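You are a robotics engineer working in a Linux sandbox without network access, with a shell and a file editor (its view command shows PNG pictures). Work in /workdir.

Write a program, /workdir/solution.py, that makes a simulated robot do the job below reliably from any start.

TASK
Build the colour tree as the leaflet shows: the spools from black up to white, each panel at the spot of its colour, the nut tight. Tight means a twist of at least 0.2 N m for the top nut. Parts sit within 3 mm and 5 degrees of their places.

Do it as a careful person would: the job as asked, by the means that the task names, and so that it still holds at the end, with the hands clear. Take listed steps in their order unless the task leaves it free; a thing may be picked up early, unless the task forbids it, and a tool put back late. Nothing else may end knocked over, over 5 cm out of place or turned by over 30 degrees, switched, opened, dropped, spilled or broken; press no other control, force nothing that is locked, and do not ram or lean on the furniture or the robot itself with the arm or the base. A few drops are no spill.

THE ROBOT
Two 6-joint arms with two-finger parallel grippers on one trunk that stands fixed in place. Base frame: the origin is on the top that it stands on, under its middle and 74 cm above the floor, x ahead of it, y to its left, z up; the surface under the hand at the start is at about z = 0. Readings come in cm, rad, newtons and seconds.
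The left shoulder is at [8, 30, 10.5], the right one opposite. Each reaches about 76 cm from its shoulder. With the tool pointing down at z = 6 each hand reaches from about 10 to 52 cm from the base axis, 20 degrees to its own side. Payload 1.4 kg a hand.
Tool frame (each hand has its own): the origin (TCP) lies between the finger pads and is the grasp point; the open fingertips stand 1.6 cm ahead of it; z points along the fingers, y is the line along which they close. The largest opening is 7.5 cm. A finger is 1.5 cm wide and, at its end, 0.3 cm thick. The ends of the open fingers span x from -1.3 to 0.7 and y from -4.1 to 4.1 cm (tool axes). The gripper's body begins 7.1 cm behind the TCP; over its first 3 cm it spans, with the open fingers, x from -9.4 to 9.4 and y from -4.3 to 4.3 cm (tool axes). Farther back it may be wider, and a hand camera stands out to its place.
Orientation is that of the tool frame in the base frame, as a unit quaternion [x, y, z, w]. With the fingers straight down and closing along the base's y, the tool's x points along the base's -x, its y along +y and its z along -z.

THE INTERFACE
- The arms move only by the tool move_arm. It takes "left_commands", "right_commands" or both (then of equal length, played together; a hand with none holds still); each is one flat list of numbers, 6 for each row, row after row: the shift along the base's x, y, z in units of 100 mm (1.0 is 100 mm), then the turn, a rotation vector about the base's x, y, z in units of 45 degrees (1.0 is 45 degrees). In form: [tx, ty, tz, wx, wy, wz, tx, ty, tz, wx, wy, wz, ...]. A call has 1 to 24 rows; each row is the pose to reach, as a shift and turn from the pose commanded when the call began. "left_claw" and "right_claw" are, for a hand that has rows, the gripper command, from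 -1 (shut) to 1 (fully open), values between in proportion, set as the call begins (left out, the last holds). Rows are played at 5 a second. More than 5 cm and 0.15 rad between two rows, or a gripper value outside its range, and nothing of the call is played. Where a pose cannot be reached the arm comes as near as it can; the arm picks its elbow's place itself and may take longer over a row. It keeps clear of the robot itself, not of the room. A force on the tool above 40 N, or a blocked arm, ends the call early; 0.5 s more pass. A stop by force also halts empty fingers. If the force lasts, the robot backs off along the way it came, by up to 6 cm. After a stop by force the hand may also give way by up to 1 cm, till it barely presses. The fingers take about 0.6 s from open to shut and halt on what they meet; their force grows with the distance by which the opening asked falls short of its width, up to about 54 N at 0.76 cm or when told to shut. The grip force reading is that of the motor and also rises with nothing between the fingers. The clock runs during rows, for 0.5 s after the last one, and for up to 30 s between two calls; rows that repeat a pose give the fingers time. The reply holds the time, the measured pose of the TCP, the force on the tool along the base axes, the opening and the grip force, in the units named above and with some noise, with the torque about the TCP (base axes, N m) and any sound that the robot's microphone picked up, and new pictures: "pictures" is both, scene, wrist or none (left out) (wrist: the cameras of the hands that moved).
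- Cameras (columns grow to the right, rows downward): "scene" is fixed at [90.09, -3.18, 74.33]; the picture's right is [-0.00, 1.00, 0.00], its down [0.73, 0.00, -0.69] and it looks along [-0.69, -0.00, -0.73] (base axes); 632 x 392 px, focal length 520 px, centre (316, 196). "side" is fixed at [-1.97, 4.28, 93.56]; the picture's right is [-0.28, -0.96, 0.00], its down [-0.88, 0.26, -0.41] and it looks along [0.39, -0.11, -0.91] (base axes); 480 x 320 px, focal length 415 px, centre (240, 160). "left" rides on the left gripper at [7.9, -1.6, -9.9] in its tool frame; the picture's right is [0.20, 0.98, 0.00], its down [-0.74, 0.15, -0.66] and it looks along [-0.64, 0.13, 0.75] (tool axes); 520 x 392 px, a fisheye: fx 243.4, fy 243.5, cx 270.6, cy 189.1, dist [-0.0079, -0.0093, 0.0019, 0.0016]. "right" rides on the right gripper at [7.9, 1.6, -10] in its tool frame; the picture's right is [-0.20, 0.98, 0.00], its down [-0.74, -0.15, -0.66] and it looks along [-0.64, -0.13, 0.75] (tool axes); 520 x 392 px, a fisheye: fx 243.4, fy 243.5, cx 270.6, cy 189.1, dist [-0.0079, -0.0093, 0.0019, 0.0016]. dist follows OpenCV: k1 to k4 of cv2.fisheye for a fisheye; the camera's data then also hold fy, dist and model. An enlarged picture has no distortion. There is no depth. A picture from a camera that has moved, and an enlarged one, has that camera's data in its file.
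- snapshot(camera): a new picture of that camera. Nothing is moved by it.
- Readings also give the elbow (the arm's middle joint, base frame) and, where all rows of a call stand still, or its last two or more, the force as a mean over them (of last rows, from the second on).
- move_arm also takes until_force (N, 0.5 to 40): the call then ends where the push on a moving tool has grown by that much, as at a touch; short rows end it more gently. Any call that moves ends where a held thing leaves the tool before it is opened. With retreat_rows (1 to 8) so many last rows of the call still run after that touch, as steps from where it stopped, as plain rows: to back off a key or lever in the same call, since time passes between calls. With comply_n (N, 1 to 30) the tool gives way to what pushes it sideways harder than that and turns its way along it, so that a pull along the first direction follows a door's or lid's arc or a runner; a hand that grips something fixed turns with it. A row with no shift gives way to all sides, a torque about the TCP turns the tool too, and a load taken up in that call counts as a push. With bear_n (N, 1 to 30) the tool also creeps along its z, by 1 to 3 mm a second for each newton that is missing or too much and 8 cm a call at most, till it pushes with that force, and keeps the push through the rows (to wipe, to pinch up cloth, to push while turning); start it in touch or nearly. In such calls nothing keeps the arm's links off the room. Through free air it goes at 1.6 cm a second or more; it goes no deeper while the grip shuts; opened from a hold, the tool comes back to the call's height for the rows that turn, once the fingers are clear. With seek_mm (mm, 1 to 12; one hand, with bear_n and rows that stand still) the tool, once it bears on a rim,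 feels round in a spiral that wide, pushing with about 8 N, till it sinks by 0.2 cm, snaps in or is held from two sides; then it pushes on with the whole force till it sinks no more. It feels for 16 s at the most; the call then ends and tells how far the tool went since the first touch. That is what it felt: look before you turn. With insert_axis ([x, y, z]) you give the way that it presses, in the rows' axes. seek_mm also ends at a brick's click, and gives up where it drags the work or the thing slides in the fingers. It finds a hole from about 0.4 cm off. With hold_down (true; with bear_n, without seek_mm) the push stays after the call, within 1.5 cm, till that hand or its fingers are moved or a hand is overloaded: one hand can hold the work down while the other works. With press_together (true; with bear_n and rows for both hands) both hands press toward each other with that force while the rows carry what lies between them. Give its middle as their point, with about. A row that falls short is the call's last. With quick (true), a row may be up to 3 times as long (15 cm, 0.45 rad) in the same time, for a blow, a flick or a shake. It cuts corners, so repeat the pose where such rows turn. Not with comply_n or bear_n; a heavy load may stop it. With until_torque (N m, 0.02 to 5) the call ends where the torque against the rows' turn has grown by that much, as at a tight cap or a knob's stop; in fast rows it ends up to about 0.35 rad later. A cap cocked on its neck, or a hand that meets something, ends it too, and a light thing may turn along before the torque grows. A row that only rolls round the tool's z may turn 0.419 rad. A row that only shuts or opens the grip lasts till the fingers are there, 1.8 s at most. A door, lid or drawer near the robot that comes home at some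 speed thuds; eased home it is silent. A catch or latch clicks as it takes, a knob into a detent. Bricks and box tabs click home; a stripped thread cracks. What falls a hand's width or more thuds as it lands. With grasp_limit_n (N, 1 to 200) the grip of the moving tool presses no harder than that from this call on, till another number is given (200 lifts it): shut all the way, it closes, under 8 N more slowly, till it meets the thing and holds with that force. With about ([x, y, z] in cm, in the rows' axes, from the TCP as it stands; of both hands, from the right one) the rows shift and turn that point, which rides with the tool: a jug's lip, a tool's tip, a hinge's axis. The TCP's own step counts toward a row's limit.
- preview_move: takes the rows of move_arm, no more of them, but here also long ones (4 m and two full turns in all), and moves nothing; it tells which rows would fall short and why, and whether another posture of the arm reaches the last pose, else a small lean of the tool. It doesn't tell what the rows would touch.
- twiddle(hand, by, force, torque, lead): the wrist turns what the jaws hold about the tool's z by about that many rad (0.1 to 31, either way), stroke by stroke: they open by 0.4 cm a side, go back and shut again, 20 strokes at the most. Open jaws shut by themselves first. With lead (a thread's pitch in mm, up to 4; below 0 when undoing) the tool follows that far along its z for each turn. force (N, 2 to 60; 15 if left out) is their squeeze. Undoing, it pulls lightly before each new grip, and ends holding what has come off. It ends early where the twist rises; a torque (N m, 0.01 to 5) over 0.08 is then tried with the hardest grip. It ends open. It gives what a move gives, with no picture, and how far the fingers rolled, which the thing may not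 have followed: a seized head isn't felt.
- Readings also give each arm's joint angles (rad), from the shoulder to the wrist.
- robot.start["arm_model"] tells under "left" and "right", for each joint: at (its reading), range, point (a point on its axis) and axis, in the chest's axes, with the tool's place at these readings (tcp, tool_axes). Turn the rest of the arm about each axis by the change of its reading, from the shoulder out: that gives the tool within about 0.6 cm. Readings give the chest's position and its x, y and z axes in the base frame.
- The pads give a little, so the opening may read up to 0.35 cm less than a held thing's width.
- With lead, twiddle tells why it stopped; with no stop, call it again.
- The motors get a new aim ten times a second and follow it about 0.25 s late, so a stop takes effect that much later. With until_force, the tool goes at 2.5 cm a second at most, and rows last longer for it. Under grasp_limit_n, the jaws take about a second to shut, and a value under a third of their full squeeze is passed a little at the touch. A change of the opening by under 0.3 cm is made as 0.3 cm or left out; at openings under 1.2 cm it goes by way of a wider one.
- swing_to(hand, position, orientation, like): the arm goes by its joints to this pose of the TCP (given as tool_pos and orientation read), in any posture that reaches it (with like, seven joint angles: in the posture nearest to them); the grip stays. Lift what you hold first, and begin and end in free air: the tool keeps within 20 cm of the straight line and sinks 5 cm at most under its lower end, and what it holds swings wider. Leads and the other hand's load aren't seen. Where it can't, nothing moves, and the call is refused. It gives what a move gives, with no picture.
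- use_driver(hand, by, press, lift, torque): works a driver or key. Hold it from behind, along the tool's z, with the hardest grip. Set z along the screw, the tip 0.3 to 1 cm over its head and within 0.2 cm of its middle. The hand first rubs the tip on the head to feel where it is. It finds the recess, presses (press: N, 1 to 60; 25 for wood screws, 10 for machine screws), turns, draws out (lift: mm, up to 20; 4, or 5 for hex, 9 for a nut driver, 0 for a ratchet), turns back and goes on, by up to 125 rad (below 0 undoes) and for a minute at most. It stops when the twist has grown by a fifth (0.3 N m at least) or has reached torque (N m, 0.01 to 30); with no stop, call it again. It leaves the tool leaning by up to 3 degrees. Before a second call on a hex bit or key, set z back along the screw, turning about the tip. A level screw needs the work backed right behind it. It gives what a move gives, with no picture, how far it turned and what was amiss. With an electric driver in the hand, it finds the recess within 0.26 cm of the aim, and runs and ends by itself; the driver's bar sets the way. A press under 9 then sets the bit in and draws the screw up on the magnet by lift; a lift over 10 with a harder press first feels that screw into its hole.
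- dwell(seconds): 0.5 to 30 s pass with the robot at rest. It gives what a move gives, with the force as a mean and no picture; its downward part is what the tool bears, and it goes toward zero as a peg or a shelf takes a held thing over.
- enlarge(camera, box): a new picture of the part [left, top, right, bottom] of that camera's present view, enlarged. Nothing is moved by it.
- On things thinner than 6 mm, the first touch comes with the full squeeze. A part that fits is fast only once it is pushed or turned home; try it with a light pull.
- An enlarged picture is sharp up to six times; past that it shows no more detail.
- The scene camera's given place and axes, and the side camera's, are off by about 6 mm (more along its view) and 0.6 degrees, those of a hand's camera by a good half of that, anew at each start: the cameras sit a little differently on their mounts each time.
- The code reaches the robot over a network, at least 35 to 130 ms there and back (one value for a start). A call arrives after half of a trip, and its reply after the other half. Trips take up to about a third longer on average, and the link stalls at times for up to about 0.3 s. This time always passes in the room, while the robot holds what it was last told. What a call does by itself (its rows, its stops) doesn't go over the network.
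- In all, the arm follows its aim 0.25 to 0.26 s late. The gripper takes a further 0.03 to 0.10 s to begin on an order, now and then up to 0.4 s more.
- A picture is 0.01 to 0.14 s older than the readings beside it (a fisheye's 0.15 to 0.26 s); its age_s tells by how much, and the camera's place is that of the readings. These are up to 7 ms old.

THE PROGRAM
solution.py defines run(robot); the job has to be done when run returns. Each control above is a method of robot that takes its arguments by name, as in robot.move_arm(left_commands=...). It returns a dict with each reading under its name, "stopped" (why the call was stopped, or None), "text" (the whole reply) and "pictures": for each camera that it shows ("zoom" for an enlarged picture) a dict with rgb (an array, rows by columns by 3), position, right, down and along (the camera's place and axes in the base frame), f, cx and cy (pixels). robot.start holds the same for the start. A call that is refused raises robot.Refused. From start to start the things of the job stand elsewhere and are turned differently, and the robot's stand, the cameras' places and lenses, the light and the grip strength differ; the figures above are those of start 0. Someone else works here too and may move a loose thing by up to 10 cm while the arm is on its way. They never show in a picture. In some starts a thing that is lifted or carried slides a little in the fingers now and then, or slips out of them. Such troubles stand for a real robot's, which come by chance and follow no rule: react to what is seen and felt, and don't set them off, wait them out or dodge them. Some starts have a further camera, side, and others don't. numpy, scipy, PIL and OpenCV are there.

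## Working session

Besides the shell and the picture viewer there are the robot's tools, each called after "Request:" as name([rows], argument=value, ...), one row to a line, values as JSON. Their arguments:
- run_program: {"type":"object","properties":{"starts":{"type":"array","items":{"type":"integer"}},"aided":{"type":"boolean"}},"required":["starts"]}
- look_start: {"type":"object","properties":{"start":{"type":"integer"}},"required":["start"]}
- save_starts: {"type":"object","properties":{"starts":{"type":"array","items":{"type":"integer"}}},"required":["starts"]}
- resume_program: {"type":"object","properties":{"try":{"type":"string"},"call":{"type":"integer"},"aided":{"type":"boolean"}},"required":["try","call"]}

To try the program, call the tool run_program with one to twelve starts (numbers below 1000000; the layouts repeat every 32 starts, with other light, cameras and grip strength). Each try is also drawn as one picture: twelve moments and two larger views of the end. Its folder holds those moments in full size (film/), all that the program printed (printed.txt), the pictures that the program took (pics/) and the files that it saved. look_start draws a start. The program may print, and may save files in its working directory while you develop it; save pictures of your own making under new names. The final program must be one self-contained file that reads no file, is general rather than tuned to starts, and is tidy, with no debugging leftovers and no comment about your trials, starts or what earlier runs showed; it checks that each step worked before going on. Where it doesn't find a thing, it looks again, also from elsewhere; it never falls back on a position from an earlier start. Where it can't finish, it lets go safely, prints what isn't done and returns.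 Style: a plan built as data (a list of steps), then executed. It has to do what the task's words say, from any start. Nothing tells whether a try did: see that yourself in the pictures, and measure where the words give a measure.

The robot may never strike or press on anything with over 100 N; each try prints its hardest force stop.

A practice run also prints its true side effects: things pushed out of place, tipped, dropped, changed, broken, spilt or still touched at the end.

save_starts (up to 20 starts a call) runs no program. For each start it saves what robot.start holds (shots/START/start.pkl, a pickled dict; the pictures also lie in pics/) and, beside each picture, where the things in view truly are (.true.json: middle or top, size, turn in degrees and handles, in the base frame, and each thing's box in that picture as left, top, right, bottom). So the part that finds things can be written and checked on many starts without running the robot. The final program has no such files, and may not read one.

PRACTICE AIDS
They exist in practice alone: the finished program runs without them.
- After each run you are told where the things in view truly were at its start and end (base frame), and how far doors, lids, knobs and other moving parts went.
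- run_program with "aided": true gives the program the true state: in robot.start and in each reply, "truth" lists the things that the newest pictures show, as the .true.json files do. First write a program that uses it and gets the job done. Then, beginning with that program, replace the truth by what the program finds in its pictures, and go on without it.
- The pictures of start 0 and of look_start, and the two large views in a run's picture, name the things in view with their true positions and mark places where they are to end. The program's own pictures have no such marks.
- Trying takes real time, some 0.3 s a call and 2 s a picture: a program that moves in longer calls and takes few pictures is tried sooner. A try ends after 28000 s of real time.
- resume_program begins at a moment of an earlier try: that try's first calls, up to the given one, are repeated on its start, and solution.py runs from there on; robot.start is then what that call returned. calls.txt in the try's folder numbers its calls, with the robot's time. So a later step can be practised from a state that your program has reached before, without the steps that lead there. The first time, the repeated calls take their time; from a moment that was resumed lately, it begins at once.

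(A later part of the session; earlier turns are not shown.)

```bash
cd /workdir; cat src/c_kin.py src/d_vision.py
```

```text
# ---------------------------------------------------------------- the robot's shape and reach

BASES = dict(left=(6, 30, 10.5), right=(6, -30, 10.5))
UPPER_ARM, FOREARM, FOREARM_BEND, WRIST_LINK = 26.4, 25.225, 0.2402, 7.4
WRIST = np.array([-4.4, 0, -16.63])
LINKS = ((0, 0, 0), (2, 0, 0), (0, 0, UPPER_ARM), ry(-FOREARM_BEND) @ Z * FOREARM, (0, 0, WRIST_LINK), (0, 0, 0))
AXES = (2, 1, 1, 1, 0, 2)
LOW = np.array([-2.58, -1.535, 0.035, -1.535, -1.535, -2.059])
HIGH = np.array([2.58, 2.059, 3.054, 1.535, 1.535, 2.059])
LEVERS = np.array([40, 45, 38, 28, 22, 14])
FULL_OPENING, FINGERTIP = 7.5, 1.6
# Cuts through a finger in the tool frame: z, least x, greatest x, thickness.
FINGER = np.array([(-6.5, -10, 0.8, 4), (-5.3, -9, 0.8, 3.2), (-4, -6, 0.8, 2.2), (-2, -4, 0.8, 1.2),
                   (0, -2.2, 0.75, 0.6), (FINGERTIP, -0.8, 0.7, 0.3)])


def chain(base, q):
    """The frames of the six links and of the tool, for one posture or a stack of them."""
    q = np.asarray(q, float)
    frames = [base]
    for joint, (axis, link) in enumerate(zip(AXES, LINKS)):
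        a, b = (axis + 1) % 3, (axis + 2) % 3
        T = np.tile(pose(link), q.shape[:-1] + (1, 1))
        T[..., a, a] = T[..., b, b] = np.cos(q[..., joint])
        T[..., b, a] = np.sin(q[..., joint])
        T[..., a, b] = -T[..., b, a]
        frames.append(frames[-1] @ T)
    return frames[1:] + [frames[-1] @ pose(-WRIST)]


def posture(base, T):
    """The joint angles for a tool pose, or a stack of them; too far a pose gets a straight elbow."""
    T = inv(base) @ T
    R, w = T[..., :3, :3], T[..., :3, :3] @ WRIST + T[..., :3, 3]
    yaw = np.arctan2(w[..., 1], w[..., 0])
    c, s = np.cos(yaw)[..., None], np.sin(yaw)[..., None]
    ahead, beside = c * R[..., 0, :] + s * R[..., 1, :], c * R[..., 1, :] - s * R[..., 0, :]
    pitch = np.arctan2(ahead[..., 2], R[..., 2, 2])
    r = np.hypot(w[..., 0], w[..., 1]) - LINKS[1][0] - WRIST_LINK * np.sin(pitch)
    z = w[..., 2] - WRIST_LINK * np.cos(pitch)
    elbow = np.arccos(np.clip((r * r + z * z - UPPER_ARM ** 2 - FOREARM ** 2) / (2 * UPPER_ARM * FOREARM), -1, 1))
    shoulder = np.arctan2(r, z) - np.arctan2(FOREARM * np.sin(elbow), UPPER_ARM + FOREARM * np.cos(elbow))
    elbow = elbow + FOREARM_BEND
    return np.stack([yaw, shoulder, elbow, wrap(pitch - shoulder - elbow),
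                     -np.arcsin(beside[..., 2].clip(-1, 1)), np.arctan2(beside[..., 0], beside[..., 1])], -1)


def beads(a, b, radius):
    """Balls (x, y, z, radius) that fill the rod from a to b."""
    n = int(norm(np.subtract(b, a)) / (1.3 * radius)) + 2
    return np.c_[np.linspace(a, b, n), np.full(n, radius)]


@functools.lru_cache
def hand_balls(opening, camera_y):
    balls = [beads((-4.4, 0, -11), (-4.4, 0, -18), 3.2), beads((0, 0, -12), (6.5, camera_y, -11.5), 1.1),
             [(8.3, camera_y, -10.5, 2.0)]]
    balls += [beads((x, -4.2, -7.3), (x, 4.2, -7.3), 1.7) for x in (-8.2, -5.6, -3, -0.6)]
    for z in (1.3, 0.7, 0, -0.8, -1.6, -2.5, -3.6, -5.1):
        x0, x1, thick = (np.interp(z, FINGER[:, 0], FINGER[:, k]) for k in (1, 2, 3))
        r = max(0.3, thick / 2)
        for y in np.array([-0.5, 0.5]) * (opening + thick):
            balls.append(beads((x0 + r, y, z), (x1 - r, y, z), r))
    return np.concatenate(balls)


@functools.lru_cache
def hand_solids(opening, camera_y):
    solids = [Solid([(x, side * (opening / 2 + y), z) for z, x0, x1, thick in cuts
                     for x in (x0, x1) for y in (0, thick)])
              for side in (-1, 1) for cuts in (FINGER[:3], FINGER[2:])]
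    return solids + [box((-9.5, -5.5, -8.6), (0.8, 5.5, -6)), drum(3, -20, -8.6, x=-4.4),
                     box((-1.5, -1.6, -13.2), (6, 1.6, -10.8))]


@functools.lru_cache
def load_balls(name):
    if name in COLOURS:
        r = THICK / 2
        return np.concatenate([beads((x, 0, low[2] + r), (x, 0, high[2] - r), 0.6) * [1, 1, 1, r / 0.6]
                               for low, high in panel_boxes(name) for x in np.linspace(low[0] + r, high[0] - r, 7)])
    rim = [(RADIUS[name] - 0.5) * rz(a) @ X for a in np.arange(12) * np.pi / 6] + [0 * X]
    return np.concatenate([beads(p + 0.4 * Z, p + (HEIGHT[name] - 0.4) * Z, 0.55) for p in rim])


CAMERA_BOX = box((-1.7, -1.7, -3), (1.7, 1.7, -0.2))
# The links as rods: frame, one end, other end, radius.
RODS = ((1, (0, 0, 13), (0, 0, UPPER_ARM), 4.5), (2, (-4, 0, 3), LINKS[3], 4.2), (3, (0, 0, 0), (-4, 0, 2), 3.8),
        (3, (-7.3, 0, WRIST_LINK), (0, 0, WRIST_LINK), 3.6))
LINK_BALLS = [(frame, beads(a, b, r)) for frame, a, b, r in RODS]
LINK_SOLIDS = [(frame, Solid([np.add(end, r * d) for end in (a, b) for d in BEVELS])) for frame, a, b, r in RODS]
TABLE = box((-60, -120, -10), (120, 120, 0))
# The mast, the arms' feet, and the space beyond the work, where the leaflet leans back.
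FIXTURES = [drum(4.8, 0, 7), drum(2.6, 7, 90),
            *(drum(5, 0, z + 3, x, y) for x, y, z in BASES.values()),
            Solid([(x, y, z) for x, z in ((50, 0), (57, 28), (90, 28), (90, 0)) for y in (-60, 60)])]


def plan_path(start, goal, free, low, high, rounds=400):
    """Postures from start to goal whose straight links are all free, or None."""
    rng = np.random.default_rng(1)

    def link(a, b):
        n = int(np.abs((b - a) * LEVERS).sum() / 1.5) + 2
        return all(free(np.linspace(a, b, k)[1:]).all() for k in (min(n, 6), n))

    def branch(tree, index):
        return [] if index is None else branch(tree, tree[index][1]) + [tree[index][0]]

    def nearest(tree, q):
        return int(np.argmin([norm((node - q) * LEVERS) for node, _ in tree]))

    if link(start, goal):
        return [start, goal]
    trees = [(start, None)], [(goal, None)]
    for round_ in range(rounds):
        own, other = trees if round_ % 2 else trees[::-1]
        raised = own[0][0] - np.array([0, 1, rng.uniform(-1, 1), 0, 0, 0]) * rng.uniform(0.1, 0.7)
        wish = np.clip(raised if round_ < 30 else rng.uniform(low, high), low, high)
        i = 0 if round_ < 30 else nearest(own, wish)
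        way = wish - own[i][0]
        new = own[i][0] + way * min(1, rng.uniform(5, 40) / norm(way * LEVERS + 1e-9))
        if link(own[i][0], new):
            own.append((new, i))
            j = nearest(other, new)
            if link(new, other[j][0]):
                path = branch(own, len(own) - 1) + branch(other, j)[::-1]
                path = path if own is trees[0] else path[::-1]
                short = [0]
                while short[-1] < len(path) - 1:
                    i = short[-1]
                    short.append(next((k for k in range(len(path) - 1, i + 1, -1) if link(path[i], path[k])), i + 1))
                return [path[k] for k in short]
    return None

# ---------------------------------------------------------------- pictures

class View:
    """A picture with its camera. `fix` takes the camera's given pose to the believed one."""

    def __init__(self, picture, fix=np.eye(4)):
        self.rgb = np.ascontiguousarray(picture['rgb'], np.float32)
        u, _, v = np.linalg.svd(np.c_[picture['right'], picture['down'], picture['along']])
        self.given = pose(picture['position'], u @ v)
        self.T = fix @ self.given
        self.f = np.array([picture['f'], picture.get('fy', picture['f'])], float)
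        self.c = np.array([picture['cx'], picture['cy']]) - 0.5
        self.bend = np.r_[picture['dist'][::-1], 1] if picture.get('model') == 'fisheye' else None
        self.size = np.array(self.rgb.shape[1::-1])
        self.smooth = cv2.GaussianBlur(self.rgb, (0, 0), 0.7)

    @property
    def eye(self):
        return self.T[:3, 3]

    def pixel(self, points):
        P = (np.asarray(points, float) - self.eye) @ self.T[:3, :3]
        if self.bend is None:
            return P[..., :2] / np.maximum(P[..., 2:], 1e-3) * self.f + self.c
        r = norm(P[..., :2], axis=-1, keepdims=True) + 1e-9
        a = np.arctan2(r, P[..., 2:])
        return P[..., :2] / r * a * np.polyval(self.bend, a * a) * self.f + self.c

    def ray(self, pixels):
        m = (np.asarray(pixels, float) - self.c) / self.f
        if self.bend is None:
            return unit(np.concatenate([m, np.ones_like(m[..., :1])], -1)) @ self.T[:3, :3].T
        a = d = norm(m, axis=-1, keepdims=True) + 1e-9
        for _ in range(4):
            a = d / np.polyval(self.bend, a * a)
        return np.concatenate([m / d * np.sin(a), np.cos(a)], -1) @ self.T[:3, :3].T

    def on_level(self, pixels, z):
        d = self.ray(pixels)
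        return self.eye + d * (z - self.eye[2]) / np.minimum(d[..., 2:], -1e-3)

    def holds(self, pixels, margin=2):
        inside = ((pixels > margin) & (pixels < self.size - 1 - margin)).all(-1)
        if self.bend is not None:
            inside &= norm(pixels - self.size / 2, axis=-1) < 0.485 * self.size[0]
        return inside

    def colour(self, pixels, image=None):
        uv = np.asarray(pixels, np.float32)
        flat = uv.reshape(-1, uv.shape[-2], 2)
        got = cv2.remap(self.smooth if image is None else image, flat, None, cv2.INTER_LINEAR,
                        borderMode=cv2.BORDER_REPLICATE)
        return got.reshape(uv.shape[:-1] + got.shape[2:])


def brightness(rgb):
    return np.log(rgb.mean(-1) + 10)


def likeness(rgb, colour):
    """How much of the colour there is in each pixel, from 0 to 1."""
    hsv = cv2.cvtColor(np.float32(rgb).reshape(-1, 1, 3), cv2.COLOR_RGB2HSV).reshape(rgb.shape)
    hue, width, _ = TINT[colour]
    off = np.square(((hsv[..., 0] - hue + 180) % 360 - 180) / width)
    return hsv[..., 1] * hsv[..., 2] / (hsv[..., 2] + 12) * np.exp(-0.5 * np.square(off.clip(0, 9)))


def contrast(kind, inner, outer):
    """How well two colours suit the two sides of an edge of this kind; about 1 is good."""
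    if kind in COLOURS:
        return (likeness(inner, kind) - likeness(outer, kind)) / min(0.2, 0.6 * TINT[kind][2])
    if kind == 'any':
        step = np.log(inner + 10) - np.log(outer + 10)
        return np.hypot(step.mean(-1), 2 * (step[..., 0] - step[..., 2])) / 0.2
    step = brightness(inner) - brightness(outer)
    return dict(spot=step / 0.4, light=step / 0.12, dark=-step / 0.2)[kind]


# ---------------------------------------------------------------- edge models
# An edge is (kind, points, tangents, outward directions), in the frame of its thing.

def line_edge(kind, a, b, outward, step=0.4):
    a, b = np.array(a, float), np.array(b, float)
    n = max(2, int(round(norm(b - a) / step)))
    P = a + (b - a) * ((np.arange(n) + 0.75) / (n + 0.5))[:, None]
    return kind, P, np.tile(unit(b - a), (n, 1)), np.tile(np.array(outward, float), (n, 1))


def ring_edge(kind, centre, radius, n, keep=None):
    a = (np.arange(n) + 0.5) * 2 * np.pi / n
    out = np.c_[np.cos(a), np.sin(a), np.zeros(n)]
    P = np.array(centre, float) + radius * out
    use = np.ones(n, bool) if keep is None else keep(P, out)
    return kind, P[use], np.cross(Z, out)[use], out[use]


def flank_edges(eye, radius, z0, z1, step=0.3):
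    """The two outlines of an upright cylinder round the z axis."""
    half = np.arccos(min(1, radius / norm(eye[:2])))
    outs = [rz(heading(eye) + side * half) @ X for side in (-1, 1)]
    return [line_edge('any', o * radius + z0 * Z, o * radius + z1 * Z, o, step) for o in outs]


def foot_edges(eye):
    edges = [ring_edge('any', FOOT_H * Z, FOOT_R - 0.08, 60, lambda P, o: ((eye - P) * o).sum(1) < -4),
             ring_edge('dark', 0.1 * Z, FOOT_R, 40, lambda P, o: ((eye - P) * o).sum(1) > 2)]
    for k in range(6):
        u, v = rz(k * np.pi / 3)[:, :2].T
        mid, along, across = u * SLOT_AT + FOOT_H * Z, u * SLOT_L / 2, v * SLOT_W / 2
        edges.append(ring_edge('spot', u * SPOT_AT + (FOOT_H + 0.02) * Z, SPOT_R, 16))
        for s in (-1, 1):
            edges.append(line_edge('dark', mid - along + s * across, mid + along + s * across, s * v))
            edges.append(line_edge('dark', mid + s * along - across / 2, mid + s * along + across / 2, s * u))
    return edges


def rod_edges(eye, bare_from):
    """The rod above the height up to which it is covered, with its end face."""
    edges = [ring_edge('any', ROD_TOP * Z, 0.3, 12)]
    if bare_from < ROD_TOP - 1.8:
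        edges += flank_edges(eye, ROD_R, bare_from + 0.3, ROD_TOP - 1.4, 0.4)
    return edges + flank_edges(eye, ROD_R - 0.03, max(bare_from, ROD_TOP - 1.3), ROD_TOP - 0.3, 0.2)


def panel_edges(colour, eye):
    """The outline of a panel as seen from eye, and the pale lines between its cells."""
    near = np.sign(eye[1]) * THICK / 2 * Y
    face_seen = abs(eye[1]) > THICK / 2
    corners = np.insert(panel_outline(colour), 1, 0, axis=1)
    sides = list(zip(corners, np.roll(corners, -1, 0)))
    normals = [np.cross(Y, unit(b - a)) for a, b in sides]
    seen = [(eye - a) @ n > 0 for (a, _), n in zip(sides, normals)]
    edges = []
    for i, ((a, b), n) in enumerate(zip(sides, normals)):
        if seen[i]:
            edges.append(line_edge(colour, a - near, b - near, -unit(near) + n))
        if seen[i] != face_seen:
            edges.append(line_edge(colour, a + near, b + near, unit(near) + n))
        if seen[i] != seen[i - 1]:
            edges.append(line_edge(colour, a - 0.8 * near, a + 0.8 * near, n + normals[i - 1], 0.13))
    if face_seen:
        cells, x0 = CELLS[colour], -TAB_W / 2
        for row in range(1, 5):
            a = np.array([x0, 0, TAB_H + row * CELL_H]) + near
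            edges.append(line_edge('line', a + 0.2 * X, a + (min(cells[row - 1:row + 1]) * CELL_W - 0.2) * X, Z, 0.6))
        if abs(unit(eye - 7 * Z)[1]) > 0.3:
            for row, col in itertools.product(range(5), range(1, 5)):
                if col < cells[row]:
                    a = np.array([x0 + col * CELL_W, 0, TAB_H + row * CELL_H]) + near
                    edges.append(line_edge('line', a + 0.3 * Z, a + (CELL_H - 0.3) * Z, X, 0.9))
    return edges


def round_edges(name, eye):
    r, top = RADIUS[name], HEIGHT[name]
    bottom = NUT_COLLAR if name == 'nut' else 0
    edges = [ring_edge('any', z * Z, r - 0.02, 40) for z in (bottom + 0.03, top - 0.03)]
    edges += [ring_edge('dark', z * Z, BORE[name], 12) for z, up in ((0, -1), (top, 1)) if up * unit(eye - z * Z)[2] > 0.3]
    return edges + flank_edges(eye, r, bottom, top, 0.25)


def model_of(name):
    """A thing's edges as seen from an eye in its frame, with the solids that hide its own far side."""
    if name == 'foot':
        return lambda eye: (foot_edges(eye) + rod_edges(eye, FOOT_H), SHAPE[name])
    return lambda eye: ((panel_edges if name in COLOURS else round_edges)(name, eye), SHAPE[name])


# ---------------------------------------------------------------- fitting models to pictures

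class Samples:
    """The visible edge points of a model in one view, with how a nudge moves them."""

    def __init__(self, view, model, T, blockers):
        edges, own = model(at(inv(T), view.eye))
        kinds = np.concatenate([[e[0]] * len(e[1]) for e in edges])
        P, D, O = (np.concatenate([e[k] for e in edges]) for k in (1, 2, 3))
        P, D, O = at(T, P), D @ T[:3, :3].T, O @ T[:3, :3].T
        uv = view.pixel(P)
        use = view.holds(uv, 4) & ((P - view.eye) @ view.T[:3, 2] > 1)
        use &= ~hidden(P, view.eye, moved(own, T) + list(blockers))
        P, D, O, self.uv, self.kinds = P[use], D[use], O[use], uv[use], kinds[use]
        slope = np.stack([view.pixel(P + 0.01 * e) - self.uv for e in np.eye(3)], -1) / 0.01
        self.along = unit(np.einsum('nij,nj->ni', slope, D))
        across = self.along[:, ::-1] * [1, -1]
        self.out = across * np.where(np.einsum('ni,nij,nj->n', across, slope, O) < 0, -1, 1)[:, None]
        self.J2 = np.concatenate([np.cross((P - T[:3, 3])[:, None], slope), slope], -1)
        self.J = np.einsum('ni,nij->nj', self.out, self.J2)
        self.view = view

    def response(self, uv, width, image=None):
        """How well the picture suits each edge if it lay at uv (points, trials, 2)."""
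        step = self.out[:, None] * width
        inner, outer = self.view.colour(uv - step, image), self.view.colour(uv + step, image)
        got = np.zeros(uv.shape[:2], np.float32)
        for kind in set(self.kinds):
            k = self.kinds == kind
            if kind == 'line':
                middle = self.view.colour(uv[k], image)
                got[k] = (np.log(middle.min(-1) + 10) - np.log(np.maximum(inner[k], outer[k]).min(-1) + 10)) / 0.15
            else:
                got[k] = contrast(kind, inner[k], outer[k])
        return got.clip(0, 1)

    def candidates(self, reach, count=3):
        """The best few edges along each point's normal: offsets in pixels, and weights."""
        s = np.arange(-reach - 1, reach + 1.1, 0.5)
        uv = self.uv[:, None] + self.out[:, None] * s[:, None]
        rgb = sum(self.view.colour(uv + self.along[:, None] * k) for k in (-1.2, 0, 1.2)) / 3
        slope = norm(np.roll(rgb, -1, 1) - np.roll(rgb, 1, 1), axis=-1)
        slope = np.where((self.kinds == 'line')[:, None], rgb.min(-1), slope)
        a, b, c = slope[:, 1:-3], slope[:, 2:-2], slope[:, 3:-1]
        near_best = cv2.dilate(slope, np.ones((1, 9), np.uint8))[:, 2:-2]
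        uv = uv[:, 2:-2]
        weight = self.response(uv, 2.0) * ((b >= a) & (b > c)) * self.view.holds(uv) * (b / (near_best + 1e-6)) ** 2
        offset = s[2:-2] + 0.25 * (a - c) / np.minimum(a - 2 * b + c, -1e-6)
        best = np.argsort(-weight * (1 - 0.2 * np.abs(s[2:-2]) / reach), 1)[:, :count]
        return np.take_along_axis(offset, best, 1), np.take_along_axis(weight, best, 1)


class Fit:
    """A pose found in pictures: `support` is the share of its visible edges that were met."""

    def __init__(self, T, cov, met=0.0, count=0, score=-np.inf):
        self.T, self.cov, self.count, self.score = T, cov, count, score
        self.support = met / max(count, 1)


def rough_poses(view, model, T, cov, blockers, count):
    """Slides the model over the picture and returns the poses at its best few places."""
    s = Samples(view, model, T, blockers)
    if len(s.uv) < 8:
        return []
    J = s.J2.mean(0)
    spread = J @ cov @ J.T
    reach = np.minimum(3 * np.sqrt(np.diag(spread)), 160)
    if reach.max() < 5:
        return []
    step = max(1.5, np.sqrt(reach.prod()) / 24)
    grid = np.stack(np.meshgrid(*[np.arange(-r, r + step, step) for r in reach]), -1)
    nudges = grid.reshape(-1, 2) @ (cov @ J.T @ np.linalg.inv(spread)).T
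    uv = s.uv[:, None] + np.einsum('nij,kj->nki', s.J2, nudges)
    image = cv2.GaussianBlur(view.rgb, (0, 0), 0.5 * step)
    score = (s.response(uv, max(2.0, step), image) * view.holds(uv)).sum(0).reshape(grid.shape[:2])
    peaks = np.flatnonzero(score >= cv2.dilate(score, np.ones((5, 5), np.uint8)))
    return [nudged(T, nudges[k]) for k in peaks[np.argsort(-score.ravel()[peaks])][:count]]


def polish(views, model, T, prior, cov, blockers, reaches):
    """Pulls the model onto the edges near it, from many slightly different beginnings."""
    info = np.linalg.inv(cov)
    rng = np.random.default_rng(0)
    for reach in reaches:
        found = [s for s in (Samples(v, model, T, blockers) for v in views) if len(s.uv)]
        if sum(len(s.uv) for s in found) < 8:
            return Fit(prior, cov)
        J = np.concatenate([s.J for s in found])
        offset, weight = map(np.concatenate, zip(*[s.candidates(reach) for s in found]))
        home = gap(prior, T)
        wide = np.linalg.cholesky(np.linalg.inv(info + J.T @ J / len(J) * (5 / reach) ** 2))
        d = rng.standard_normal((24 if reach > 4 else 1, 6)) @ wide.T
        d[0] = 0
        for sigma in np.geomspace(max(1.0, reach / 3), 0.7, 8):
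            miss = offset - (d @ J.T)[..., None]
            w = weight * np.exp(-0.5 * (miss / sigma) ** 2)
            w = w / (w.sum(-1, keepdims=True) + 0.3) * 0.3 / sigma ** 2
            H = (J.T * w.sum(-1)[:, None]) @ J + info
            d = np.linalg.solve(H, ((w * offset).sum(-1) @ J + info @ home)[..., None])[..., 0]
        met = (weight * np.exp(-0.5 * (offset - (d @ J.T)[..., None]) ** 2)).max(-1).sum(-1)
        score = met - np.einsum('ki,ij,kj->k', d - home, info, d - home)
        k = score.argmax()
        T = nudged(T, d[k])
    return Fit(T, np.linalg.inv(H[k]), met[k], len(J), score[k])


def fit(views, model, prior, cov, blockers=(), tries=3):
    """The pose near `prior` at which a model suits the views best. The widest view comes first."""
    starts = [prior] + (rough_poses(views[0], model, prior, cov, blockers, tries) if tries else [])
    best = max((polish(views[:1], model, T, prior, cov, blockers, (9, 4)) for T in starts), key=lambda f: f.score)
    return polish(views, model, best.T, prior, cov, blockers, (8, 4, 3) if len(views) > 1 else (3,))
```

```bash
cd /workdir; cat src/e_find.py src/f_arm.py
```

```text
# ---------------------------------------------------------------- searching the table
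# Pictures are redrawn as seen from above, at the heights where a thing shows a feature.
# A template is a list of (feature, height, points, weight), tried at every place and turn.

GRID = 0.4
PLACES = np.stack(np.meshgrid(np.arange(-4, 60, GRID), np.arange(-76, 76, GRID), indexing='ij'), -1)
# How much lighter and bluer than the table a part's top looks (logarithms), and the spread of each.
LOOK = {'black': (-0.58, 0.21, 0.2, 0.11), 'dark grey': (-0.23, 0.21, 0.15, 0.1), 'middle grey': (0.17, 0.21, 0.15, 0.1),
        'light grey': (0.45, 0.22, 0.17, 0.1), 'white': (0.68, 0.24, 0.2, 0.11), 'disc': (0.48, 0.24, 0.22, 0.11),
        'nut': (0.2, -0.65, 0.35, 0.25), 'foot': (-0.45, 0.25, 0.3, 0.2)}


class Survey:
    """A view with its bird's-eye pictures; what the robot's arms hide in it is left out."""

    def __init__(self, view, arms):
        self.view, self.levels = view, {}
        coarse = np.stack(np.meshgrid(*[np.arange(3, n, 6) for n in view.size]), -1)
        covered = hidden(view.eye + 250 * view.ray(coarse.reshape(-1, 2)), view.eye, arms + FIXTURES[:-1])
        covered = cv2.dilate(np.uint8(covered.reshape(coarse.shape[:2])), np.ones((3, 3), np.uint8))
        self.covered = cv2.resize(covered, tuple(view.size), interpolation=cv2.INTER_NEAREST)
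        rgb, weight = self.level(0.0)
        logs = np.log(rgb + np.float32(5))
        usual = np.median(logs[weight > 0], axis=0) if weight.any() else 0
        step = logs - usual
        plain = np.float32((weight > 0) & (np.ptp(step, axis=-1) < 0.1) & (np.abs(step[..., 1]) < 0.5))[..., None]
        self.table = usual + cv2.blur(step * plain, (31, 31)) / (cv2.blur(plain, (31, 31))[..., None] + 0.02)

    def level(self, z):
        """The picture drawn at this height, and how much each place in it counts."""
        if z not in self.levels:
            view, points = self.view, np.insert(PLACES, 2, z, axis=-1)
            uv, way = view.pixel(points), view.eye - points
            distance = norm(way, axis=-1)
            seen = view.holds(uv) & (way @ view.T[:3, 2] < 0) & (view.colour(uv, self.covered) == 0)
            weight = seen * (view.f[0] / distance / 6).clip(0, 1) * (way[..., 2] / distance * 2.5 - 0.5).clip(0, 1)
            self.levels[z] = np.uint8(view.colour(uv)), np.float32(weight)
        return self.levels[z]

    def shade(self, z):
        """How much lighter and how much bluer than the table each place is."""
        step = np.log(self.level(z)[0] + np.float32(5)) - self.table
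        return step.mean(-1), step[..., 2] - step[..., 0]

    def feature(self, name, z):
        """How much each place looks like a kind of part, or like a colour (name, least strength)."""
        if name not in LOOK:
            return (likeness(self.level(z)[0], name[0]) / name[1] * 2.5 - 2).clip(0, 1)
        (light, blue), (light_is, blue_is, light_by, blue_by) = self.shade(z), LOOK[name]
        return np.exp(-0.5 * (((light - light_is) / light_by) ** 2 + ((blue - blue_is) / blue_by) ** 2))


def circles(*radii, centre=(0, 0)):
    a = np.arange(40) * np.pi / 20
    return np.concatenate([np.c_[np.cos(a), np.sin(a)] * r + centre for r in radii])


def round_template(name):
    r, z = RADIUS[name], HEIGHT[name]
    return [(name, z, circles(*np.linspace(0.75, r - 0.3, 4)), 1.3), (name, z, circles(r + 0.6, r + 1.1), -1.3),
            (name, z, circles(0.1), -0.3)]


def foot_template():
    template = [('foot', FOOT_H, circles(3, 4, 5), 0.3), ('foot', FOOT_H, circles(9.5), -0.3)]
    for k, colour in enumerate(COLOURS):
        spot = (rz(k * np.pi / 3) @ X * SPOT_AT)[:2]
        template += [((colour, 0.22), FOOT_H, circles(0.2, 0.45, centre=spot), 0.15),
                     ((colour, 0.22), FOOT_H, circles(1.5, centre=spot), -0.15)]
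    return template


def standing_template(colour):
    def strip(x0, x1, y=0.0):
        return np.linspace((x0, y), (x1, y), 30) - (TAB_W / 2, 0)
    tint = colour, TINT[colour][2]
    template = [(tint, 15.5, strip(0, 4), -0.1)]
    for row, cells in enumerate(CELLS[colour]):
        z, end = round(STAND_FLOOR + TAB_H + (row + 0.5) * CELL_H, 1), cells * CELL_W
        template += [(tint, z, strip(0.2, end - 0.2), 0.08 * cells),
                     (tint, z, np.r_[strip(-1.6, -0.4), strip(end + 0.4, end + 1.6)], -0.16),
                     (tint, z, np.r_[strip(0, end, -1.5), strip(0, end, 1.5)], -0.04 * cells)]
    return template


def sweep(surveys, template, turns=1, count=6):
    """The best few places and turns of a template on the table, as (score, pose)."""
    maps = {}
    for name, z in {part[:2] for part in template}:
        weights = [survey.level(z)[1] for survey in surveys]
        maps[name, z] = sum(s.feature(name, z) * w for s, w in zip(surveys, weights)) / (sum(weights) + 0.2)
    half = int(max(norm(part[2], axis=1).max() for part in template) / GRID) + 2
    scores = np.zeros((turns,) + PLACES.shape[:2], np.float32)
    for k, (key, image) in itertools.product(range(turns), maps.items()):
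        kernel = np.zeros((2 * half + 1,) * 2, np.float32)
        for _, _, points, weight in (part for part in template if part[:2] == key):
            cells = np.rint(points @ rz(2 * np.pi * k / turns)[:2, :2].T / GRID).astype(int) + half
            np.add.at(kernel, tuple(cells.T), weight / len(points))
        scores[k] += cv2.filter2D(np.float32(image), -1, kernel, borderType=cv2.BORDER_CONSTANT)
    best = np.argwhere((scores >= maximum_filter(scores, (turns // 4 + 1, 11, 11), mode='wrap')) & (scores > 0.1))
    best = best[np.argsort(-scores[tuple(best.T)])[:count]]
    return [(scores[k, i, j], pose((*PLACES[i, j], 0), rz(2 * np.pi * k / turns))) for k, i, j in best]


# ---------------------------------------------------------------- cameras and arms

class Trouble(Exception):
    """Something did not go as meant; the step may be tried again."""


def learned(cov, slopes, prior, found, nudge):
    """What a fit, begun with the doubt `prior`, tells of unknowns that nudge its thing by `slopes`."""
    gain = cov @ slopes.T @ np.linalg.inv(prior)
    return gain @ nudge, cov - gain @ (prior - found.cov) @ gain.T


class Scene:
    """Where the things are believed to be, and the robot's latest readings."""

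    def __init__(self, robot):
        self.robot, self.readings = robot, robot.start
        self.lying = {}
        self.stands = {}
        self.built = []
        self.fixtures = list(FIXTURES)
        self.arms = [Arm(self, side) for side in BASES]
        self.fixed = [Camera(self, name) for name in ('side', 'scene') if name in robot.start['pictures']]

    def other(self, arm):
        return self.arms[arm is self.arms[0]]

    def things(self, without=None):
        """The solids of all that is on the table."""
        solids = [s for name, T in self.lying.items() if name != without for s in moved(SHAPE[name], T)]
        return solids + [s for T in self.stands.values() for s in moved(STAND, T)]

    def blockers(self, without=None):
        """All that may hide something from a camera."""
        return self.things(without) + [s for arm in self.arms for s in arm.solids(without)]


class Camera:
    """A fixed camera. The errors of its given place are learned from sightings of the foot."""
    USUAL = np.zeros(6)
    SPREAD = np.r_[[0.8 * DEG] * 3, [1.3] * 3]
    WOBBLE = 0.02, 0.02 * DEG

    def __init__(self, scene, name):
        self.scene, self.name = scene, name
        self.lens = View(scene.robot.start['pictures'][name])
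        self.errors = self.USUAL
        self.cov = np.diag(self.SPREAD ** 2)

    def given(self):
        return self.lens.given

    def place(self, errors):
        return nudged(self.given(), errors)

    def aimed(self):
        """The camera's geometry as it stands now, without a new picture."""
        self.lens.T = self.place(self.errors)
        return self.lens

    def slopes(self, T):
        """How each error would seem to nudge a thing at T."""
        now = self.place(self.errors)
        steps = 1e-4 * np.eye(len(self.errors))
        return np.array([gap(now @ inv(self.place(self.errors + e)) @ T, T) for e in steps]).T / 1e-4

    def doubt(self, T):
        slopes = self.slopes(T)
        return slopes @ self.cov @ slopes.T + doubt(T, *self.WOBBLE, pivot=self.aimed().eye)

    def picture(self, frame=None):
        """The whole view, or an enlarged part (left, top, right, bottom) of it."""
        if frame is None:
            picture = self.scene.robot.snapshot(camera=self.name)['pictures'][self.name]
        else:
            picture = self.scene.robot.enlarge(camera=self.name, box=[int(v) for v in frame])['pictures']['zoom']
        return View(picture, self.place(self.errors) @ inv(self.given()))

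    def close_up(self, points, border=6):
        """An enlarged picture of the points, or None if they are out of view."""
        lens = self.aimed()
        uv = lens.pixel(points[(points - lens.eye) @ lens.T[:3, 2] > 1])
        if not lens.holds(uv).any():
            return None
        half = np.maximum(np.ptp(uv, axis=0) / 2 + border, lens.size / 14)
        middle = (uv.min(0) + uv.max(0)) / 2
        return self.picture(np.r_[(middle - half).clip(0, lens.size), (middle + half).clip(0, lens.size)])

    def register(self, views, model, blockers):
        """Finds the foot in the views, learns from it, and sets the views true to it."""
        foot = self.scene.lying['foot']
        prior = self.doubt(foot)
        found = fit(views, model, foot, prior, blockers)
        if found.support < 0.5 or found.count < 40:
            return None
        step, self.cov = learned(self.cov, self.slopes(foot), prior, found, gap(found.T, foot))
        self.errors = self.errors + step
        self.cov += np.diag((0.02 * self.SPREAD) ** 2)
        for view in views:
            view.T = foot @ inv(found.T) @ view.T
        return found


class Arm(Camera):
    """An arm with its hand camera. Its errors: joint offsets, sag, its base and the camera's mount."""
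    USUAL = np.r_[np.radians([0, 0.35, 0, 0, 0, 0,  0, -0.45, -0.15, -0.65, -1.1, -1.5,  0, -1.1, 0]), 0, 0, -0.2, [0] * 6]
    SPREAD = np.r_[np.radians([0.5, 0.5, 0.4, 2.8, 1.6, 2.8,  0.1, 0.15, 0.15, 0.3, 0.3, 0.3,  0.35, 0.4, 1]), 1.6, 1.2, 0.2,
                   [0.3 * DEG] * 3, [0.3] * 3]
    WOBBLE = 0.08, 0.15 * DEG

    def __init__(self, scene, side):
        super().__init__(scene, side)
        self.nominal = pose(BASES[side])
        self.aim = self.reading()
        self.mount = inv(self.aim) @ self.lens.given
        self.camera_y = round(self.mount[1, 3], 1)
        self.load, self.grip = None, None

    # ----- where the arm is

    def reading(self):
        readings = self.scene.readings
        return pose(readings[self.name + '_tool_pos'], Rotation.from_quat(readings[self.name + '_orientation']).as_matrix())

    def width(self):
        return self.scene.readings[self.name + '_gripper_width']

    def bias(self, q, errors):
        """By how much the joints lie from their readings: an offset, and a sag under the hand's weight."""
        frames = chain(self.nominal, q)
        hand = frames[-1][..., :3, :] @ [-3, 0, -10, 1]
        levers = np.stack([np.cross(F[..., :3, axis], hand - F[..., :3, 3])[..., 2] for F, axis in zip(frames, AXES)], -1)
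        return errors[:6] + errors[6:12] * levers / (0.7 * LEVERS)

    def given(self):
        return self.reading() @ self.mount

    def place(self, errors):
        q = posture(self.nominal, self.reading())
        tool = chain(nudged(self.nominal, errors[12:18]), q + self.bias(q, errors))[-1]
        return tool @ nudged(self.mount, errors[18:])

    def base(self):
        return nudged(self.nominal, self.errors[12:18])

    def joints(self, T=None):
        """The true posture now, or that to which a commanded pose leads."""
        q = posture(self.nominal, self.reading() if T is None else T)
        return q + self.bias(q, self.errors)

    def tool(self):
        return chain(self.base(), self.joints())[-1]

    def held(self):
        return self.tool() @ self.grip

    def solids(self, without=None, q=None):
        frames = chain(self.base(), self.joints() if q is None else q)
        solids = moved(hand_solids(round(self.width(), 1), self.camera_y), frames[-1])
        solids += [solid.moved(frames[k]) for k, solid in LINK_SOLIDS] + [CAMERA_BOX.moved(frames[-1] @ self.mount)]
        return solids + (moved(SHAPE[self.load], self.held()) if self.load not in (None, without) else [])

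    # ----- where it can go

    def limits(self):
        low, high = LOW + self.errors[:6].clip(0) + 0.03, HIGH + self.errors[:6].clip(None, 0) - 0.03
        return np.maximum(low, [-2, -0.75, 0.55, -2, -2, -3]), np.minimum(high, [2, 2, 2.8, 2, 2, 3])

    def room(self, q):
        """How far a posture, or each of a stack, lies from the nearest joint limit."""
        low, high = self.limits()
        return np.minimum(q - low, high - q).min(-1)

    def clearance(self, q, solids, opening=None, cargo=None):
        """The gap to the solids in each posture; cargo is a name with its poses in the tool frame."""
        frames = chain(self.base(), q)
        opening = round(self.width() if opening is None else opening, 1)
        groups = [(frames[k], balls) for k, balls in LINK_BALLS] + [(frames[-1], hand_balls(opening, self.camera_y))]
        if cargo:
            groups.append((frames[-1] @ cargo[1], load_balls(cargo[0])))
        points = np.concatenate([at(T, balls[:, :3]) for T, balls in groups], -2)
        return clearance(points, np.concatenate([balls[:, 3] for _, balls in groups]), solids)

    def surroundings(self):
        return self.scene.things() + self.scene.other(self).solids() + self.scene.fixtures + [TABLE]

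    # ----- moving

    def send(self, aims, **options):
        """Plays commanded poses. Returns why the arm was stopped, if it was."""
        for first in range(0, len(aims), 24):
            part = aims[first:first + 24]
            steps = np.array([gap(T, self.aim) for T in part])
            options[self.name + '_commands'] = np.c_[steps[:, 3:] / 10, steps[:, :3] / (45 * DEG)].ravel().tolist()
            self.scene.readings = self.scene.robot.move_arm(**options)
            self.aim = part[-1]
            if self.scene.readings['stopped']:
                self.aim = self.reading()
                return self.scene.readings['stopped']
        return None

    def play(self, postures, rest=1, **options):
        postures = np.concatenate([postures] + [postures[-1:]] * rest)
        stopped = self.send(chain(self.nominal, postures - self.bias(postures, self.errors))[-1], **options)
        if stopped:
            raise Trouble(f'the {self.name} arm was stopped: {stopped}')

    def jaws(self, opening, **options):
        self.send([self.aim] * 2, **{self.name + '_claw': 2 * min(opening / FULL_OPENING, 1) - 1}, **options)
        return self.width()

    def glide(self, T, step=1.0, keep=1.0, **options):
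        """Moves the tool straight to T. The command keeps this share of its present lead over the arm."""
        now, lead = self.tool(), self.joints(self.aim) - self.joints()
        way = gap(T, now)
        rows = int(max(norm(way[3:]) / step, norm(way[:3]) / min(0.11, step / 12))) + 1
        shares = np.arange(1, rows + 1) / rows
        q = posture(self.base(), np.array([nudged(now, share * way) for share in shares]))
        if self.room(q[-1]) < -0.03:
            raise Trouble(f'the {self.name} arm cannot reach')
        self.play(q + lead * (1 - (1 - keep) * shares[:, None]), **options)

    def settle(self, T, point=(0, 0, 0), within=0.1, angle=1.0 * DEG, rounds=5):
        """Corrects until this point of the tool is where it is at T, and the tool turned nearly so."""
        for _ in range(rounds):
            now = self.tool()
            miss, askew = at(T, point) - at(now, point), norm(gap(T, now)[:3]) > angle
            if norm(miss) < within and not askew:
                return True
            self.glide(T if askew else shifted(now, miss))
        return False

    def travel(self, goal, margin=2.5):
        """Goes to a posture along a path that keeps clear of everything, slowly where it is narrow."""
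        start, solids = self.joints(), self.surroundings()
        cargo = self.load and (self.load, self.grip)
        ends = self.clearance(np.array([start, goal]), solids, cargo=cargo)
        for wide in (margin, margin / 2):
            def free(q):
                away = norm((q[:, None] - [start, goal]) * LEVERS, axis=-1)
                need = np.minimum(wide, (ends - 0.2 + 0.06 * wide * away).min(-1))
                return self.clearance(q, solids, cargo=cargo) > need
            path = plan_path(start, goal, free, *self.limits())
            if path:
                break
        else:
            raise Trouble(f'the {self.name} arm has no free path')
        rows = []
        for a, b in zip(path, path[1:]):
            fine = np.linspace(a, b, 60)
            tools = chain(self.base(), fine)[-1]
            steps = np.array([gap(B, A) for A, B in zip(tools, tools[1:])])
            size = np.maximum(norm(steps[:, 3:], axis=1), 30 * norm(steps[:, :3], axis=1))
            pace = (self.clearance(fine[1:], solids, cargo=cargo) + 0.3).clip(1.0, 3.6)
            clock = np.r_[0, np.cumsum(np.maximum(size / pace, np.abs(b - a).max() / 59 / 0.12))]
            ticks = np.linspace(0, clock[-1], int(clock[-1]) + 2)[1:]
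            rows += [a + (b - a) * share for share in np.interp(ticks, clock, np.linspace(0, 1, 60))] + [b]
        self.play(np.array(rows))

    def go(self, T, **options):
        self.travel(posture(self.base(), T), **options)

    def vantages(self, point, near, far, without=None):
        """Free postures in which the hand's camera has a clear view of the point from above."""
        rng, n = np.random.default_rng(len(self.scene.built)), 8000
        R = Rotation.random(n, rng).as_matrix()
        sight = np.einsum('nij,nj->ni', R, unit(rng.uniform((-0.55, -0.5, 1), (0.55, -0.15, 1), (n, 3))))
        eyes = point - sight * rng.uniform(near, far, (n, 1))
        q = posture(self.base(), pose(eyes, R) @ inv(self.mount))
        good = np.flatnonzero((self.room(q) > 0.1) & (sight[:, 2] < -0.55))
        if len(good):
            good = good[self.clearance(q[good], self.surroundings(), cargo=self.load and (self.load, self.grip)) > 3.9]
        things = self.scene.things(without)
        return q[[k for k in good if not hidden(point[None], eyes[k], things)[0]]]
```

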